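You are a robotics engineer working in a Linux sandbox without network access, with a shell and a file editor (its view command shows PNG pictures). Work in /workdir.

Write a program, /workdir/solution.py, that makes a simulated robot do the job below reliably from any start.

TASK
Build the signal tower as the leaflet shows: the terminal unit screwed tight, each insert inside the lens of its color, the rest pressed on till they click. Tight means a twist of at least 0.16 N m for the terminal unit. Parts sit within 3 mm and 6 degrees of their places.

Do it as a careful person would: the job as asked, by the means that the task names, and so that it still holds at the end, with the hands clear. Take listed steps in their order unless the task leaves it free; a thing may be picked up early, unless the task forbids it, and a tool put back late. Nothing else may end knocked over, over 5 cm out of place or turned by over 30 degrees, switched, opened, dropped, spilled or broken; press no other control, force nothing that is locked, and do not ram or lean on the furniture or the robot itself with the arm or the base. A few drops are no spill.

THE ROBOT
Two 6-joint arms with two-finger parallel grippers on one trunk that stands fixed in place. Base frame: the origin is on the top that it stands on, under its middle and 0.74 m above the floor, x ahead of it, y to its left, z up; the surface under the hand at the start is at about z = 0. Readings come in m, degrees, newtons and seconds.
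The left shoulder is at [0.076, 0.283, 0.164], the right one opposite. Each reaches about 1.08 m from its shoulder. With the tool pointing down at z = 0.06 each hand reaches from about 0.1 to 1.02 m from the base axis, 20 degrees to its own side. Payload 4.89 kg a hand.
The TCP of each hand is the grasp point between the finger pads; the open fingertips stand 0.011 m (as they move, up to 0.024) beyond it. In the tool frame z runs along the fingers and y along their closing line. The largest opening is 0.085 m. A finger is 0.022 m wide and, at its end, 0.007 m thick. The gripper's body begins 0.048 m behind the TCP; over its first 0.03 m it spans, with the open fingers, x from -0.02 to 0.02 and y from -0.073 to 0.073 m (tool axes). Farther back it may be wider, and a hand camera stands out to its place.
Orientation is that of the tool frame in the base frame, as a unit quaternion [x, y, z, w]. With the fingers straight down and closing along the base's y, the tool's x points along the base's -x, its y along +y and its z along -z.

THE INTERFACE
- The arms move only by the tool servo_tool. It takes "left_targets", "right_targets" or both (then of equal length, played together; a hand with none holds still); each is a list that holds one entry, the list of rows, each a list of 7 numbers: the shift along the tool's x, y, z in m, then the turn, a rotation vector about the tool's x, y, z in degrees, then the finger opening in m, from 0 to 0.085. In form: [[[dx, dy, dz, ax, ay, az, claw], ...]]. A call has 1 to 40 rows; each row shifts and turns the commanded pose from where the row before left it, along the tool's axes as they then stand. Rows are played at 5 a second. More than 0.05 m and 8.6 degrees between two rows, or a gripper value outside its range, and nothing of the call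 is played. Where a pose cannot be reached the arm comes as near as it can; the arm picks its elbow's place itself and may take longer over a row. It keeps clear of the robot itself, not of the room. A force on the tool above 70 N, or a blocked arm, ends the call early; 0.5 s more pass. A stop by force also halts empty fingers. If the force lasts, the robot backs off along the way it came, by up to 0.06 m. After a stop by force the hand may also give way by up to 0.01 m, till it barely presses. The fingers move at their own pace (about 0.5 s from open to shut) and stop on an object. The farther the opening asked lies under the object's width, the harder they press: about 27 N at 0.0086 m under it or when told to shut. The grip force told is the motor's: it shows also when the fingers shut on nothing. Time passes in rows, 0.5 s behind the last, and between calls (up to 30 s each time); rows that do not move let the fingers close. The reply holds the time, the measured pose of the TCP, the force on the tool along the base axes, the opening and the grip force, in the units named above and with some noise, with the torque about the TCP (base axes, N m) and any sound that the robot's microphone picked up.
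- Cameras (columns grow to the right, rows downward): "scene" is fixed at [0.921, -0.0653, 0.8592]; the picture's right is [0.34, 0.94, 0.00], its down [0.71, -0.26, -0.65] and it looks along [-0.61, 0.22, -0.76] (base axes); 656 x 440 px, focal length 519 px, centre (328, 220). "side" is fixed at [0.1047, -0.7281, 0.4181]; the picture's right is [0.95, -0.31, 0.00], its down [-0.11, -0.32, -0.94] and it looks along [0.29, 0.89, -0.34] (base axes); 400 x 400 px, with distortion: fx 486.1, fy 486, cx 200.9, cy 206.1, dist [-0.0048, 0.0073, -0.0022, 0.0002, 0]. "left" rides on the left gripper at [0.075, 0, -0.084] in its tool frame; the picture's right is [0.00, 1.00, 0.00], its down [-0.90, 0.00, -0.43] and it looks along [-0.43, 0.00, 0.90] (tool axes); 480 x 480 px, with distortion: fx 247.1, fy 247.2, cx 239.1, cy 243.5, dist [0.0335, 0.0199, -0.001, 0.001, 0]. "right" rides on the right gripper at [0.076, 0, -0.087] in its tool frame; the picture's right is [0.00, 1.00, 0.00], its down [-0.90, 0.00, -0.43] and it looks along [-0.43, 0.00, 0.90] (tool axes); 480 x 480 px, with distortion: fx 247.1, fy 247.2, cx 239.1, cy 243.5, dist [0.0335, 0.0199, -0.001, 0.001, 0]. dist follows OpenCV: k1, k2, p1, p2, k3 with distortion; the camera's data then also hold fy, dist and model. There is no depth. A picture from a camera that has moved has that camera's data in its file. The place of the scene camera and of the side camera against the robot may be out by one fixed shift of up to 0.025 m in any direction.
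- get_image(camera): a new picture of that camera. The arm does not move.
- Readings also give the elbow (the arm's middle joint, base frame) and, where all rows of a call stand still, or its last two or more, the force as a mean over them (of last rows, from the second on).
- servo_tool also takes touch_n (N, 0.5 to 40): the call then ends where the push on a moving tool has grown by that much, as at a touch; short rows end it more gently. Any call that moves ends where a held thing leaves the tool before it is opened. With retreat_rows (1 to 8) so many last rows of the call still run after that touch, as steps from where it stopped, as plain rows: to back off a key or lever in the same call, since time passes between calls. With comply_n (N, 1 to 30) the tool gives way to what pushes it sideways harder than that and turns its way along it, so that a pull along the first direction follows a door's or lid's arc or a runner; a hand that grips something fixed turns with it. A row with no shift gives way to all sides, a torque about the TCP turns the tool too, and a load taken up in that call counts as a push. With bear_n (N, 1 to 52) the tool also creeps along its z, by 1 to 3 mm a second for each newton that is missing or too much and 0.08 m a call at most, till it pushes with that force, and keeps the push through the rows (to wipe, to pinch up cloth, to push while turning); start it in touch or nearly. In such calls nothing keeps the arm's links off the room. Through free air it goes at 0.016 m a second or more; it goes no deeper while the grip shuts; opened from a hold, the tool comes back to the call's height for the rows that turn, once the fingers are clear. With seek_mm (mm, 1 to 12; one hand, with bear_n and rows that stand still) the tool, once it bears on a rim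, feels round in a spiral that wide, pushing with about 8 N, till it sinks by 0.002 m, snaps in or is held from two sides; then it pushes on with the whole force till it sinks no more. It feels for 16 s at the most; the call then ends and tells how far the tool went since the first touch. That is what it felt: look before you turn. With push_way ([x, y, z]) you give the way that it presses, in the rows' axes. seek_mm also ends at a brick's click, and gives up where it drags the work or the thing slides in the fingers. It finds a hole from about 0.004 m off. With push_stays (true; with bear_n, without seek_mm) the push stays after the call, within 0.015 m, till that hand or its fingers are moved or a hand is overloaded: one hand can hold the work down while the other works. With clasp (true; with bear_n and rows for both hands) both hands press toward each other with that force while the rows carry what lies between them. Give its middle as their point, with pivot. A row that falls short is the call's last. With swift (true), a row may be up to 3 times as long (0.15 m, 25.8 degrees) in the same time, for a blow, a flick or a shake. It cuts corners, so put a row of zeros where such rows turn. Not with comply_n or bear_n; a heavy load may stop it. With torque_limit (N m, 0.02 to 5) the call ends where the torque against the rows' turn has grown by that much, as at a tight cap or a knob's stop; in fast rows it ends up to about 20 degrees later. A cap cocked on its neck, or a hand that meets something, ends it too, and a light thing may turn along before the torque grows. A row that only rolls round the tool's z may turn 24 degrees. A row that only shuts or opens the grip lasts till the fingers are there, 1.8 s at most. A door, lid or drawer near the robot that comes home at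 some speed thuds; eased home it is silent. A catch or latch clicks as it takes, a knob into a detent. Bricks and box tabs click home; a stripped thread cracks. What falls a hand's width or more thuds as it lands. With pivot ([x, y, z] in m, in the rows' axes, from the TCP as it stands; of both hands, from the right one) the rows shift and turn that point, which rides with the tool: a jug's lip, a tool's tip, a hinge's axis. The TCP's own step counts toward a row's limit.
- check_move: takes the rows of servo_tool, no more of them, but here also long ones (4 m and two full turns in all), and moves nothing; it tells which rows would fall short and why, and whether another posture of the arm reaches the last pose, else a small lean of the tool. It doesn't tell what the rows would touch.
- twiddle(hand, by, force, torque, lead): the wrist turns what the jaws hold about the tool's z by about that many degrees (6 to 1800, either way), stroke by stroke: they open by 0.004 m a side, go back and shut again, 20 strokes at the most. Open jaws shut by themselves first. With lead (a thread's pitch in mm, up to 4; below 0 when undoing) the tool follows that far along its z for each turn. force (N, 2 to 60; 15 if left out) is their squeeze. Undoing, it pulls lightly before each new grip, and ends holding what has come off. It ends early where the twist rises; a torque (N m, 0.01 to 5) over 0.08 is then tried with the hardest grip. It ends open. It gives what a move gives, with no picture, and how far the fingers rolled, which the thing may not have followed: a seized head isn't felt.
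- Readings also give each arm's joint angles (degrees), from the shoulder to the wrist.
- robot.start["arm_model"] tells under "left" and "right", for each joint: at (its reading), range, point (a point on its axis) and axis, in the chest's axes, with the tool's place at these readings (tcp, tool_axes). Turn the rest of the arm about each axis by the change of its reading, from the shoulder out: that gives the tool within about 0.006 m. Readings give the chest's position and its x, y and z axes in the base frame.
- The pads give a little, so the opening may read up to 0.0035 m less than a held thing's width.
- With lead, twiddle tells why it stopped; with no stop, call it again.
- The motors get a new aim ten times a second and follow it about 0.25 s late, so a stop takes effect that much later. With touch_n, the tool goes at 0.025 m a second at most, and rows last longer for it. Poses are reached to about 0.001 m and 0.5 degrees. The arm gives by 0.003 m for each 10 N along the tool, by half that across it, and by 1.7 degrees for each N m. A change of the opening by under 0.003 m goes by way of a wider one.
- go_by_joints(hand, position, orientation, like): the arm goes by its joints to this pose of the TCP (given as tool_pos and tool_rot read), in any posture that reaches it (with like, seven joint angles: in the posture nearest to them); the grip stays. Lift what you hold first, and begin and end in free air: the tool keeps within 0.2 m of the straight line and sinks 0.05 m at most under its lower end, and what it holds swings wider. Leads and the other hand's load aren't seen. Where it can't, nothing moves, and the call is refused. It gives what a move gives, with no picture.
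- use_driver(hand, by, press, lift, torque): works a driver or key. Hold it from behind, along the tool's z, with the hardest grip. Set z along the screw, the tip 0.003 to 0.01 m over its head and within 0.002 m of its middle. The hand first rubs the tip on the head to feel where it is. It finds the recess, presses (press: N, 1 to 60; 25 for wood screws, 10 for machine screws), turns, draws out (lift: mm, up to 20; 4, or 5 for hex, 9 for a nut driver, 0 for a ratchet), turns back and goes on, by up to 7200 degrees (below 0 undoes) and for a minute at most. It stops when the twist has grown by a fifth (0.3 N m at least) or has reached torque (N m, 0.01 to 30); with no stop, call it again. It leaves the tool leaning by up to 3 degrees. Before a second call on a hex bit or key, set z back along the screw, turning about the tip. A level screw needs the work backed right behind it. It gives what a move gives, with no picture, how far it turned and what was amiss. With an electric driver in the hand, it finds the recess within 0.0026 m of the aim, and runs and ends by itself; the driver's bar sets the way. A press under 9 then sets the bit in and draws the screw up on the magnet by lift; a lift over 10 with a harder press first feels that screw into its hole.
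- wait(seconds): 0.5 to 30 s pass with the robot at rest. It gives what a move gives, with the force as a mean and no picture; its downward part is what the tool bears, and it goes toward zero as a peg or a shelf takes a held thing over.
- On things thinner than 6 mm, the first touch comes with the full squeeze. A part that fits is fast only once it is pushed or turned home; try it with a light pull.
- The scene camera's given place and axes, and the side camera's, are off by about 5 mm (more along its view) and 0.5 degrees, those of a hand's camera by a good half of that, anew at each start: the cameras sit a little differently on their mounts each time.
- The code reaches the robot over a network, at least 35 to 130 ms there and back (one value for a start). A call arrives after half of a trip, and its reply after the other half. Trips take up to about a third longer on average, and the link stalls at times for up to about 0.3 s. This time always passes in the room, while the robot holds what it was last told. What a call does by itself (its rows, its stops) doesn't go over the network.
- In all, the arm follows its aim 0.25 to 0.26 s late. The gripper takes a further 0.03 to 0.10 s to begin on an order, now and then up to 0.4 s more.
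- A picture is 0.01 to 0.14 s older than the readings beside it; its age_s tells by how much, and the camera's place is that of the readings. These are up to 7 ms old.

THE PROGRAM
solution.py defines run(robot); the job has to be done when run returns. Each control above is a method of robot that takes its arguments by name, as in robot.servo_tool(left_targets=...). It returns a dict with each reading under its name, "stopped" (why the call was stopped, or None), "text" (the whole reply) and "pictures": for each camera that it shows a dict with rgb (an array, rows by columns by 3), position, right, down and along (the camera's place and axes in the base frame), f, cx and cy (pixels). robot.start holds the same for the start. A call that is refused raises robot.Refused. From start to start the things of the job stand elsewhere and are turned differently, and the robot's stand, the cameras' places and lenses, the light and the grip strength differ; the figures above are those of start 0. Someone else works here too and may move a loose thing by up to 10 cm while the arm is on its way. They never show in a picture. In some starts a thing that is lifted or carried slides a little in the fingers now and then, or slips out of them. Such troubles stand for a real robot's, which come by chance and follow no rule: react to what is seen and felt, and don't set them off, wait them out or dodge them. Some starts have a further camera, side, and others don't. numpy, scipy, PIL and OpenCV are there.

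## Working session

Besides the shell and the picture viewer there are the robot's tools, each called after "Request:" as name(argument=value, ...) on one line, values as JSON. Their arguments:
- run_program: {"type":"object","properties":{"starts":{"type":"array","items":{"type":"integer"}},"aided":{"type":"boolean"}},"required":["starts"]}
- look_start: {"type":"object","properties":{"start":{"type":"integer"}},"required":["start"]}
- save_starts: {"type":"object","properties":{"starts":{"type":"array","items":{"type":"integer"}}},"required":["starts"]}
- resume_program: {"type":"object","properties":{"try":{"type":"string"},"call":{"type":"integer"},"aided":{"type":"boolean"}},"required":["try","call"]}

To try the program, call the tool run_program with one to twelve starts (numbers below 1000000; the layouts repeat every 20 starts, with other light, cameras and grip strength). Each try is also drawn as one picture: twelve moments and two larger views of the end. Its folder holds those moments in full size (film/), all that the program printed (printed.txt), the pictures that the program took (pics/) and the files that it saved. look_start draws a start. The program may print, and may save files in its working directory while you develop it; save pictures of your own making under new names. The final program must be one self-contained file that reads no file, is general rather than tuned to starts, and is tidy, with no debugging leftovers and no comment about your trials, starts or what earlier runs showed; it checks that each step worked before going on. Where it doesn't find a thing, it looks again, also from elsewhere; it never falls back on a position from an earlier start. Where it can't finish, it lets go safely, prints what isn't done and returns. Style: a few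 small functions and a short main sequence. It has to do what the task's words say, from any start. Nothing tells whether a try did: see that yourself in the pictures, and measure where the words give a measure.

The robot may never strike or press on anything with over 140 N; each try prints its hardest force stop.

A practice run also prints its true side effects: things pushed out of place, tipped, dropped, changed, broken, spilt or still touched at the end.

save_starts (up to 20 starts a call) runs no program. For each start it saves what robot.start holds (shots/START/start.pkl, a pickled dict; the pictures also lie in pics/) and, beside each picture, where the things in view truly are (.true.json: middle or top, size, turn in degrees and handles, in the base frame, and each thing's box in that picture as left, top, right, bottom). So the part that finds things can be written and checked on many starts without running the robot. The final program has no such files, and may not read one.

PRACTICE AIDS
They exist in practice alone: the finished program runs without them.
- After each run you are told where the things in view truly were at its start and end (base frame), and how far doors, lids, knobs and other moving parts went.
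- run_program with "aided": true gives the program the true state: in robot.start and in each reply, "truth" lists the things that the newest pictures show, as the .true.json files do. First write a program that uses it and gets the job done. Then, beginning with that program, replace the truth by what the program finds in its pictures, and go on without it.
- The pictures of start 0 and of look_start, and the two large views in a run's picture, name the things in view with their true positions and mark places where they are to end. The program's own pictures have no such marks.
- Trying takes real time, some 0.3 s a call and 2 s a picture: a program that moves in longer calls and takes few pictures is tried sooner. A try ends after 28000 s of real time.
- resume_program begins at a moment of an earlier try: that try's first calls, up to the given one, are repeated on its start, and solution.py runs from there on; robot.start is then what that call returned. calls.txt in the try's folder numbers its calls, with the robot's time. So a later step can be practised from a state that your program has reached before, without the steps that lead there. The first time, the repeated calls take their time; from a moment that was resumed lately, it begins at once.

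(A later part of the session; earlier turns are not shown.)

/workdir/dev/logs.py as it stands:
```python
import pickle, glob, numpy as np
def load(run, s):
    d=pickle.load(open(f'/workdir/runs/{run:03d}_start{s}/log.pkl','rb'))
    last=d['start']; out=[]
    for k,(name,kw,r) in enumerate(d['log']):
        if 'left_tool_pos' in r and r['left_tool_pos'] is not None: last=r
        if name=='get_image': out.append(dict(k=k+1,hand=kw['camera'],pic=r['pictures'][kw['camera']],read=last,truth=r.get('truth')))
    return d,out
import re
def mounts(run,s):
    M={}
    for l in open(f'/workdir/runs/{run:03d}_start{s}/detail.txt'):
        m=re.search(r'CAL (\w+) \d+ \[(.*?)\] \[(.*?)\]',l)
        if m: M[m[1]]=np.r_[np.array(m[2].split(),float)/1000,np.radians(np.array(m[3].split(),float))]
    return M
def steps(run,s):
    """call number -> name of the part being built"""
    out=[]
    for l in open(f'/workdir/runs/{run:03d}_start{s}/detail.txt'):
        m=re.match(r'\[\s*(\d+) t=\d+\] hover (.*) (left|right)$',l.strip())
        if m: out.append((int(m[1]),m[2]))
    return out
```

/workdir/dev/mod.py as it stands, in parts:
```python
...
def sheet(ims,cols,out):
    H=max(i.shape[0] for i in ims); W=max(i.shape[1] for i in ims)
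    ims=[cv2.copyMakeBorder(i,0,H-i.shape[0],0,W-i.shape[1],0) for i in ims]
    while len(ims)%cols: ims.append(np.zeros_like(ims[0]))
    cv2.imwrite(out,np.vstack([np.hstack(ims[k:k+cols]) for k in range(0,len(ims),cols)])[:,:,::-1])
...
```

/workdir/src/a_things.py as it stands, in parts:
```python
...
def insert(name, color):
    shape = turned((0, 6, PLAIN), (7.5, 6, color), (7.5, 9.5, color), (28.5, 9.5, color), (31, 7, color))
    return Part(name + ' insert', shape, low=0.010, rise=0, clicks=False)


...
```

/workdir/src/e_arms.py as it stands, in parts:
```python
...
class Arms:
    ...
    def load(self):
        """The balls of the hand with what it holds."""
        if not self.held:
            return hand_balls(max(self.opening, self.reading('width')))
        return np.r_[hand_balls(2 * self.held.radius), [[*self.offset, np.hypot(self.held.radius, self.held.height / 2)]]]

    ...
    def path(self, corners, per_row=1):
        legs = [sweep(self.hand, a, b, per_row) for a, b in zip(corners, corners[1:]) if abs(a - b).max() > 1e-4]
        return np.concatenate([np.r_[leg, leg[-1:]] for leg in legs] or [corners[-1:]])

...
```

```bash
cd /workdir && sed -n '/^\[293 t=589\] DROP/,/^\[406/p' runs/022_start16/detail.txt | cut -c1-200 | head -50; echo; sed -n '/^\[161 t=335\] DROP/,/^\[275/p' runs/022_start1/detail.txt | cut -c1-200 | head -50
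```

```text
[293 t=589] DROP buzzer [234. 133. 141.] tower [ 260. -100.]
[294 t=592]     TRACK slide buzzer [-0.5  0.2  7.6 -0.1] -> [ -9.6  29.7 120.   -0.1] tcp [235. 133. 139.] 
[294 t=592] >>> the buzzer slipped out of the fingers; trying again
[295 t=593] SEARCH  right
[304 t=604]   find buzzer [218.0, 158.8, 18.5] err [1.0, 0.8, -0.5]
[304 t=604] === PUT ON buzzer  right
[304 t=604] hover buzzer  right
[306 t=610]   hover -> right [ 0.218   0.1588  0.0257 60.      0.    ]
[307 t=610]   fine pick buzzer [217.1, 157.0, 18.5] err [0.1, -1.0, -0.5] moved [0.0, 0.1, 0.0, 0.0, 0.0] q 0.85
[310 t=615] servo_tool {'touch_n': 5} [217.0, 155.2, 27.6] F [-0.1, 0.3, -0.2] w 0.0773 []
[316 t=622]     TRACK slide buzzer [-1.3  0.5  6.9 -0.1] -> [-1.4  0.4 12.   0.7] tcp [ 258. -100.  298.] 
[320 t=629] servo_tool {'touch_n': 20} [259.8, -100.0, 228.4] F [-0.7, -0.5, 1.7] w 0.0533 ['heard: snap', 'stopped in row 19 (right hand): TOUCH']
[322 t=631] top buzzer  right
[327 t=640] servo_tool {'touch_n': 20} [259.9, -99.5, 259.3] F [-1.0, 0.7, 1.3] w 0.0001 ['stopped in row 14 (right hand): TOUCH']
[330 t=642] STACK buzzer seen [-0.4 -0.4] q 0.89 (-0.4,0.0,217|0) [0, 0, 0, 0, 0]
[330 t=642] === PUT ON top cap  right
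[330 t=642] hover top cap  right
[332 t=646]   hover -> right [  0.2307  -0.3748   0.0264 330.     -30.    ]
[333 t=646]   fine pick top cap [224.0, -371.4, 10.0] err [-0.0, -0.4, 0.0] moved [0.0, 0.0, 0.0, 0.0, 0.0] q 0.99
[336 t=650] servo_tool {'touch_n': 5} [230.7, -375.3, 47.5] F [0.4, 0.9, -0.4] w 0.0768 ["right hand out of reach, approached as far as the arm can: row 9 (row 9: the arm would meet the robot's body; 
[337 t=651] servo_tool {} [230.7, -375.3, 47.5] F [-0.2, -0.6, 0.0] w 0.0768 ["right hand out of reach, approached as far as the arm can: row 1 (row 1: the arm would meet the robot's body; short by 0.
[337 t=651] >>> the right arm fell short; trying again
[338 t=652] === PUT ON top cap  right
[338 t=652] hover top cap  right
[339 t=652] CHECK right hand would fall short: row 3 (row 3: the arm would meet the robot's body; short by 0.027 m and 0.0 degrees; no clear posture reaches the last pose from here; it does with the t
[340 t=652] CHECK right hand would fall short: row 4 (row 4: the arm would meet the robot's body; short by 0.075 m and 0.0 degrees; no clear posture reaches the last pose from here; it does with the t
[342 t=655]   hover -> right [  0.2306  -0.3732   0.0264 345.     -30.    ]
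[343 t=655]   fine pick top cap [223.9, -371.4, 10.0] err [-0.1, -0.4, 0.0] moved [-0.0, -0.0, 0.0, 0.0, 0.0] q 0.99
[346 t=660] servo_tool {'touch_n': 5} [228.3, -374.1, 26.9] F [0.0, -0.6, -0.1] w 0.0771 []
[353 t=669] DROP top cap [264. -94. 286.] tower [ 260. -100.]
[354 t=672]     TRACK slide top cap [ -1.7   0.3  16.4 -30.4] -> [-20.3   0.8  44.1 -30.5] tcp [263. -96. 288.] 
[354 t=672] >>> the top cap slipped out of the fingers; trying again
[355 t=673] SEARCH  right
[364 t=686]   find top cap [260.4, -100.0, 241.5] err [0.4, -0.0, 1.5]
[364 t=686] === PUT ON top cap  right
[364 t=686] hover top cap  right
[366 t=691]   hover -> right [ 0.2604 -0.1     0.2552 30.      0.    ]
[370 t=696] servo_tool {'touch_n': 5} [258.5, -99.9, 254.1] F [0.3, 0.8, -0.6] w 0.0772 []
[380 t=710] servo_tool {'touch_n': 20} [262.3, -97.6, 253.0] F [-0.1, 0.4, 1.0] w 0.0534 ['heard: snap, pop', 'stopped in row 18 (right hand): TOUCH']
[380 t=710] heard snap, pop
[382 t=712] top top cap  right
[387 t=721] servo_tool {'touch_n': 20} [260.3, -98.9, 272.4] F [0.1, -0.6, 2.2] w 0.0 ['stopped in row 14 (right hand): TOUCH']
[390 t=722] STACK top cap seen [1.7 1.8] q 0.95 (1.6,2.0,239|1) [0, 1, 1, 1, 1, 1]
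[390 t=722] hover top cap  right
[392 t=726]   hover -> right [  0.2604  -0.1      0.2517 315.       0.    ]
[397 t=732] top top cap  right
[402 t=741] servo_tool {'touch_n': 20} [261.2, -99.2, 272.0] F [-0.5, -0.5, 1.6] w 0.0 ['stopped in row 15 (right hand): TOUCH']
[405 t=743] STACK top cap seen [-0.7 -0.1] q 0.96 (-0.4,0.0,238|0) [0, 0, 0, 0, 0, 0]
[405 t=743] >>> the top cap is not home; trying again
[406 t=744] === PUT ON top cap  right

[161 t=335] DROP green lens [260.   0. 176.] tower [260.   0.]
[162 t=338]     TRACK slide green lens [ 0.8  0.8  9.8 -0.1] -> [ 69.3  62.6 150.9  89.7] tcp [261.   2. 178.] 
[162 t=338] >>> the green lens slipped out of the fingers; trying again
[163 t=339] SEARCH  right
[172 t=350]   find green lens [108.5, 91.6, 26.5] yaw 28 lean 90.0 err [-1.5, -0.4, -0.5] true tilt 90
[172 t=350] === PUT ON green lens  right
[172 t=350] hover green lens  right
[177 t=372]   hover -> left [  0.1058   0.0901   0.0401 208.1948  -7.5   ]
[178 t=372]   fine pick green lens [108.0, 91.1, 26.5] yaw 33 lean 90.0 err [-2.0, -0.9, -0.5] true tilt 90 moved [-0.0, 0.0, 0.0, 0.1, 0.0] q 0.66
[178 t=372]   fine pick red insert [16.5, 252.2, 15.5] err [-2.5, 1.2, -0.5] moved [0.5, 0.2, 0.0, 0.0, 0.0] q 0.77
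[178 t=372]   fine pick buzzer [137.4, 155.2, 18.5] err [-0.6, 1.2, -0.5] moved [0.3, 1.2, 0.0, 0.0, 0.0] q 0.94
[181 t=377] servo_tool {'touch_n': 5} [106.3, 87.5, 41.3] F [0.3, 0.3, 0.1] w 0.0769 []
[185 t=380] SETDOWN green lens left
[189 t=392] servo_tool {'touch_n': 3} [124.8, -164.1, 40.4] F [-0.2, 0.1, 0.5] w 0.0545 ['stopped in row 15 (left hand): TOUCH']
[192 t=395] hover green lens  left
[194 t=396]   hover -> left [  0.124   -0.1655   0.0397 270.     -15.    ]
[195 t=396]   fine pick green lens [127.4, -157.1, 26.5] yaw 269 lean -90.0 err [0.4, 0.9, -0.5] true tilt 90 moved [0.2, 0.1, 0.0, 1.1, 0.0] q 0.68
[198 t=401] servo_tool {'touch_n': 5} [127.2, -163.0, 39.4] F [0.2, -0.5, -0.4] w 0.0771 []
[202 t=405] SETDOWN green lens left
[206 t=412] servo_tool {'touch_n': 3} [123.6, -165.7, 40.1] F [-0.5, 0.2, 0.1] w 0.0537 ['stopped in row 15 (left hand): TOUCH']
[209 t=414] hover green lens  left
[211 t=416]   hover -> left [  0.124   -0.1655   0.0397 270.     -15.    ]
[212 t=416]   fine put_on green lens [143.1, -161.9, 26.5] yaw 272 lean -90.0 err [0.1, -1.9, -0.5] true tilt 90 moved [19.1, -1.9, 0.0, 1.8, 0.0] q 0.70
[212 t=416]   find green lens [143.2, -161.5, 26.5] yaw 91 lean 90.0 err [0.2, -1.5, -0.5] true tilt 90
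[212 t=416] >>> the green lens is not where it was; trying again
[213 t=418] === PUT ON green lens  left
[213 t=418] hover green lens  left
[215 t=421]   hover -> left [  0.1433  -0.1669   0.0397 271.4402 -15.    ]
[216 t=421]   fine pick green lens [142.7, -161.6, 26.5] yaw 91 lean 90.0 err [-0.3, -1.6, -0.5] true tilt 90 moved [0.0, 0.0, 0.0, 0.0, 0.0] q 0.68
[219 t=426] servo_tool {'touch_n': 5} [140.3, -165.9, 39.1] F [0.1, 0.5, 0.1] w 0.0774 []
[223 t=430] SETDOWN green lens left
[227 t=436] servo_tool {'touch_n': 3} [148.7, -165.9, 40.4] F [0.1, 0.2, 1.1] w 0.0543 ['stopped in row 15 (left hand): TOUCH']
[230 t=439] hover green lens  left
[232 t=440]   hover -> left [  0.148   -0.1655   0.0397 270.     -15.    ]
[233 t=440]   fine pick green lens [151.3, -157.3, 26.5] yaw 269 lean -90.0 err [0.3, 0.7, -0.5] true tilt 90 moved [-0.2, -0.0, 0.0, -0.9, 0.0] q 0.67
[236 t=445] servo_tool {'touch_n': 5} [151.1, -163.9, 39.1] F [0.5, 0.2, -0.5] w 0.0766 []
[240 t=450] SETDOWN green lens left
[244 t=456] servo_tool {'touch_n': 3} [148.2, -164.9, 39.5] F [0.2, 0.6, 0.0] w 0.0529 ['stopped in row 15 (left hand): TOUCH']
[247 t=459] hover green lens  left
[249 t=460]   hover -> left [  0.148   -0.1655   0.0397 270.     -15.    ]
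[250 t=460]   fine put_on green lens [154.7, -162.1, 26.5] yaw 271 lean -90.0 err [-0.3, -2.1, -0.5] true tilt 90 moved [6.7, -2.1, 0.0, 1.2, 0.0] q 0.69
[250 t=460]   fine pick green lens [154.9, -161.8, 26.5] yaw 270 lean -90.0 err [-0.1, -1.8, -0.5] true tilt 90 moved [0.2, 0.3, 0.0, -1.3, 0.0] q 0.69
[253 t=465] servo_tool {'touch_n': 5} [153.3, -166.2, 38.9] F [-1.0, -0.3, 1.2] w 0.0771 []
[257 t=469] SETDOWN green lens left
[261 t=475] servo_tool {'touch_n': 3} [146.0, -164.8, 40.5] F [0.5, 0.2, 0.3] w 0.0542 ['stopped in row 15 (left hand): TOUCH']
[264 t=478] hover green lens  left
[266 t=479]   hover -> left [  0.148   -0.1655   0.0397 270.     -15.    ]
[267 t=479]   fine pick green lens [144.2, -158.7, 26.5] yaw 268 lean -90.0 err [0.2, -0.7, -0.5] true tilt 90 moved [0.1, -1.1, 0.0, -1.2, 0.0] q 0.67
[270 t=484] servo_tool {'touch_n': 5} [145.3, -165.2, 43.0] F [-0.1, -0.5, 0.7] w 0.0768 []
[276 t=496]     TRACK slide green lens [ 0.8 -0.2 13.7 74.9] -> [  1.3   0.3  13.4 -74.1] tcp [252.  -9. 174.] 
```

```bash
cd /workdir && sed -n '/^\[406 t=744\]/,/^\[550/p' runs/022_start16/detail.txt | cut -c1-180 | grep -v "hover\|top top\|PUT ON" | head -40; python3 dev/tower.py 22 16 | awk '$1>=353 && $1<=435' | cut -c1-200
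```

```text
[412 t=752] servo_tool {'touch_n': 5} [259.7, -100.1, 248.6] F [0.1, -0.7, 0.2] w 0.0771 []
[422 t=766] servo_tool {'touch_n': 20} [261.8, -100.1, 253.0] F [-1.9, 1.3, 14.9] w 0.0533 []
[429 t=777] servo_tool {'touch_n': 20} [260.4, -100.2, 272.0] F [0.6, 0.2, 2.0] w 0.0 ['stopped in row 15 (right hand): TOUCH']
[432 t=779] STACK top cap seen [ 0.3 -0.5] q 0.96 (0.6,0.0,238|0) [0, 0, 0, 0, 0, 0]
[432 t=779] >>> the top cap is not home; trying again
[439 t=787] servo_tool {'touch_n': 5} [261.7, -101.6, 255.0] F [0.4, -0.2, -0.1] w 0.0773 []
[449 t=800] servo_tool {'touch_n': 20} [261.7, -99.1, 250.1] F [-2.2, -0.6, 15.5] w 0.0533 []
[456 t=811] servo_tool {'touch_n': 20} [261.1, -100.0, 271.7] F [0.7, 0.1, 0.7] w 0.0 ['stopped in row 15 (right hand): TOUCH']
[459 t=813] STACK top cap seen [ 0.2 -0.2] q 0.95 (0.6,0.0,238|0) [0, 0, 0, 0, 0, 0]
[459 t=813] >>> the top cap is not home; trying again
[466 t=821] servo_tool {'touch_n': 5} [261.4, -101.4, 249.5] F [0.2, 0.7, -0.2] w 0.0772 []
[476 t=834] servo_tool {'touch_n': 20} [261.5, -99.3, 251.6] F [-2.1, -1.4, 11.9] w 0.0532 []
[483 t=846] servo_tool {'touch_n': 20} [261.4, -99.7, 271.9] F [0.9, -0.7, 3.3] w 0.0001 ['stopped in row 15 (right hand): TOUCH']
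[486 t=848] STACK top cap seen [-0.3 -0.8] q 0.96 (-0.4,0.0,238|0) [0, 0, 0, 0, 0, 0]
[486 t=848] >>> the top cap is not home; trying again
[493 t=856] servo_tool {'touch_n': 5} [260.6, -101.5, 253.1] F [-0.7, 0.1, -0.9] w 0.0772 []
[497 t=860] servo_tool {} [260.6, -100.2, 325.0] F [0.0, -0.2, -1.0] w 0.0001 ['heard: thud', 'stopped in row 4 (right hand): the held thing left the tool']
[497 t=860] heard thud
[498 t=862] >>> the top cap slipped out of the fingers; trying again
[499 t=862] SEARCH  right
[508 t=874]   find top cap None
[520 t=892]   find top cap [583.6, -591.6, 10.0] err [17.6, -16.6, -30.0]
[523 t=900]   fine put_on top cap [567.5, -578.3, 10.0] err [1.5, -3.3, -30.0] moved [-16.1, 13.3, 0.0, 0.0, 0.0] q 0.96
[523 t=900]   find top cap [570.0, -576.2, 10.0] err [4.0, -1.2, -30.0]
[523 t=900] >>> the top cap is not where it was; trying again
[527 t=904]   fine pick top cap [572.0, -578.1, 10.0] err [6.0, -3.1, -30.0] moved [0.7, 1.5, 0.0, 0.0, 0.0] q 0.95
[530 t=910] servo_tool {'touch_n': 5} [570.8, -578.7, 24.6] F [0.0, 0.4, 0.0] w 0.0769 []
[540 t=926] servo_tool {'touch_n': 20} [259.1, -100.3, 246.3] F [-1.3, -0.6, -1.2] w 0.0541 []
[542 t=928] servo_tool {} [259.1, -100.3, 246.4] F [0.3, 0.0, -0.3] w 0.0772 ['heard: thud']
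[542 t=928] heard thud
[547 t=937] servo_tool {'touch_n': 20} [258.8, -102.0, 259.3] F [0.1, 0.9, -0.7] w 0.0002 []
[549 t=939] >>> the top cap is not home; trying again
[550 t=940] SEARCH  right
354 servo {} (0,0,52|0) (0,0,92|0) (0,0,136|0) (0,0,180|0) (0,0,217|0) (0,0,240|0) 
373 servo {} (0,0,52|0) (0,0,92|0) (0,0,136|0) (0,0,180|0) (0,0,217|0) (1,0,240|1) 
374 servo {} (0,0,52|0) (0,0,92|0) (0,0,136|0) (0,0,180|0) (0,0,217|0) 
380 servo {'touch_n': 20} (0,0,52|0) (0,0,92|1) (1,1,136|1) (2,2,180|1) (3,3,217|2) (3,3,239|2) snap, pop
381 servo {} (0,0,52|0) (0,0,92|1) (1,1,136|1) (2,1,180|1) (3,2,217|2) (3,2,239|2) 
382 servo {} (0,0,52|0) (0,0,92|1) (1,1,136|1) (2,1,180|1) (2,2,217|1) (3,2,239|1) 
387 servo {'touch_n': 20} (0,0,52|0) (0,0,92|1) (1,1,136|1) (1,2,180|1) (2,2,217|1) (2,2,239|1) 
396 servo {} (0,0,52|0) (0,0,92|0) (0,0,136|0) (0,0,180|0) (0,0,217|0) (0,0,238|0) 
416 servo {} (0,0,52|0) (0,0,92|0) (0,0,136|0) (0,0,180|0) 
419 servo {} (0,0,52|0) (0,0,92|0) (0,0,136|0) (0,0,180|0) (-2,0,255|1) 
420 servo {} (0,0,52|0) (0,0,92|0) (0,0,136|0) (0,0,180|0) (1,-1,246|0) 
421 servo {} (0,0,52|0) (0,0,92|0) (0,0,136|0) (0,0,180|0) (0,0,246|1) 
422 servo {'touch_n': 20} (0,0,52|0) (0,0,92|0) (0,0,136|0) (1,0,180|0) (1,0,217|0) (1,0,238|0) 
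424 servo {} (0,0,52|0) (0,0,92|0) (0,0,136|0) (0,0,180|0) (1,0,218|0) (1,0,239|0) 
429 servo {'touch_n': 20} (0,0,52|0) (0,0,92|0) (0,0,136|0) (0,0,180|0) (1,0,217|0) (1,0,238|0) 
```

```bash
cd /workdir && grep -h -B1 "left the tool" runs/01[5-9]_start*/{detail,printed}.txt runs/02*_start*/detail.txt 2>/dev/null | grep "left the tool" | grep servo | cut -c1-170; grep -l "left the tool" runs/*/detail.txt runs/015*/printed.txt
```

```text
[ 83 t=146] servo_tool {} [397.1, 155.7, 103.1] F [0.1, 0.2, 0.3] w 0.0 ['head pan, tilt: [-12.6, 62.9]', 'stopped in row 1 (right hand): the held thing left the tool']
[258 t=524] servo_tool {} [460.7, -64.0, 112.0] F [-0.1, 0.0, 0.0] w 0.0 ['head pan, tilt: [-12.6, 62.9]', 'stopped in row 2 (left hand): the held thing left the tool']
[303 t=593] servo_tool {} [400.6, -320.5, 109.1] F [-0.5, 0.0, -0.6] w 0.0 ['head pan, tilt: [-12.6, 62.9]', 'stopped in row 3 (left hand): the held thing left the tool']
[342 t=647] servo_tool {} [327.4, -370.0, 81.3] F [-0.7, -0.5, -0.5] w 0.0 ['head pan, tilt: [-12.6, 62.9]', 'stopped in row 2 (left hand): the held thing left the tool']
[ 82 t=141] servo_tool {} [465.8, 93.7, 104.9] F [-0.7, 0.6, 0.0] w 0.0 ['stopped in row 1 (right hand): the held thing left the tool']
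[158 t=332] servo_tool {} [446.9, -44.4, 138.7] F [0.0, -1.1, 0.5] w 0.0 ['stopped in row 7 (right hand): the held thing left the tool']
[295 t=526] servo_tool {} [113.2, 32.8, 108.2] F [0.1, 0.3, 0.0] w 0.0 ['head pan, tilt: [0.2, 69.2]', 'stopped in row 2 (left hand): the held thing left the tool; the co
[ 80 t=143] servo_tool {} [104.8, -101.0, 103.8] F [-0.5, -0.2, 0.8] w 0.0 ['stopped in row 4 (right hand): the held thing left the tool; the commanded pose is now the me
[100 t=172] servo_tool {} [259.0, 41.2, 131.9] F [0.4, 0.3, 0.3] w 0.0 ['stopped in row 7 (right hand): the held thing left the tool; the commanded pose is now the measur
[313 t=583] servo_tool {} [272.3, -138.4, 112.6] F [0.1, 0.5, -0.2] w 0.0 ['stopped in row 4 (right hand): the held thing left the tool; the commanded pose is now the mea
[242 t=504] servo_tool {} [364.6, -228.4, 263.2] F [-0.2, -0.3, 0.7] w 0.0 ['stopped in row 8 (left hand): the held thing left the tool']
[497 t=860] servo_tool {} [260.6, -100.2, 325.0] F [0.0, -0.2, -1.0] w 0.0001 ['heard: thud', 'stopped in row 4 (right hand): the held thing left the tool']
[ 81 t=143] servo_tool {} [437.1, 6.9, 103.3] F [0.3, 0.0, 1.1] w 0.0 ['stopped in row 3 (right hand): the held thing left the tool']
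[102 t=177] servo_tool {} [397.9, 26.2, 101.9] F [-0.5, 0.0, 0.4] w 0.0003 ['stopped in row 3 (right hand): the held thing left the tool']
[136 t=241] servo_tool {} [306.6, 50.3, 133.6] F [0.1, 0.0, 0.0] w 0.0 ['stops so far: 4, the hardest at 110 N', 'stopped in row 3 (right hand): the held thing left the t
[160 t=275] servo_tool {} [309.8, 50.0, 119.8] F [0.3, -0.3, 0.7] w 0.0 ['stops so far: 7, the hardest at 110 N', 'stopped in row 4 (right hand): the held thing left the 
runs/019_start14/detail.txt
runs/019_start15/detail.txt
runs/022_start16/detail.txt
runs/022_start7/detail.txt
runs/015_start5/printed.txt
runs/015_start8/printed.txt
```

```bash
cd /workdir && grep -c "pop" runs/0{15,19,20,21,22}_start*/calls.txt 2>/dev/null | grep -v ":0"; grep -l "pop" runs/*/detail.txt runs/015*/printed.txt; cat > tmp/v2.py <<'EOF'
import sys; sys.path.insert(0,'dev')
from mod import *; from logs import *
ims=[]
for run,s,ks in ((22,11,(490,495,96,146,150)),(22,16,(523,527,592)),(19,14,(311,))):
    d,P=load(run,s)
    for k in ks:
        e=min(P,key=lambda e:abs(e['k']-k)); im=e['pic']['rgb']
        ims.append(cv2.resize(im[100:340,120:360],None,fx=2,fy=2,interpolation=cv2.INTER_CUBIC))
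sheet(ims,4,'tmp/a.png')
EOF
python3 tmp/v2.py
```

```text
runs/020_start17/detail.txt
runs/020_start18/detail.txt
runs/021_start17/detail.txt
runs/021_start4/detail.txt
runs/022_start16/detail.txt
runs/022_start2/detail.txt
runs/015_start2/printed.txt
runs/015_start7/printed.txt
```

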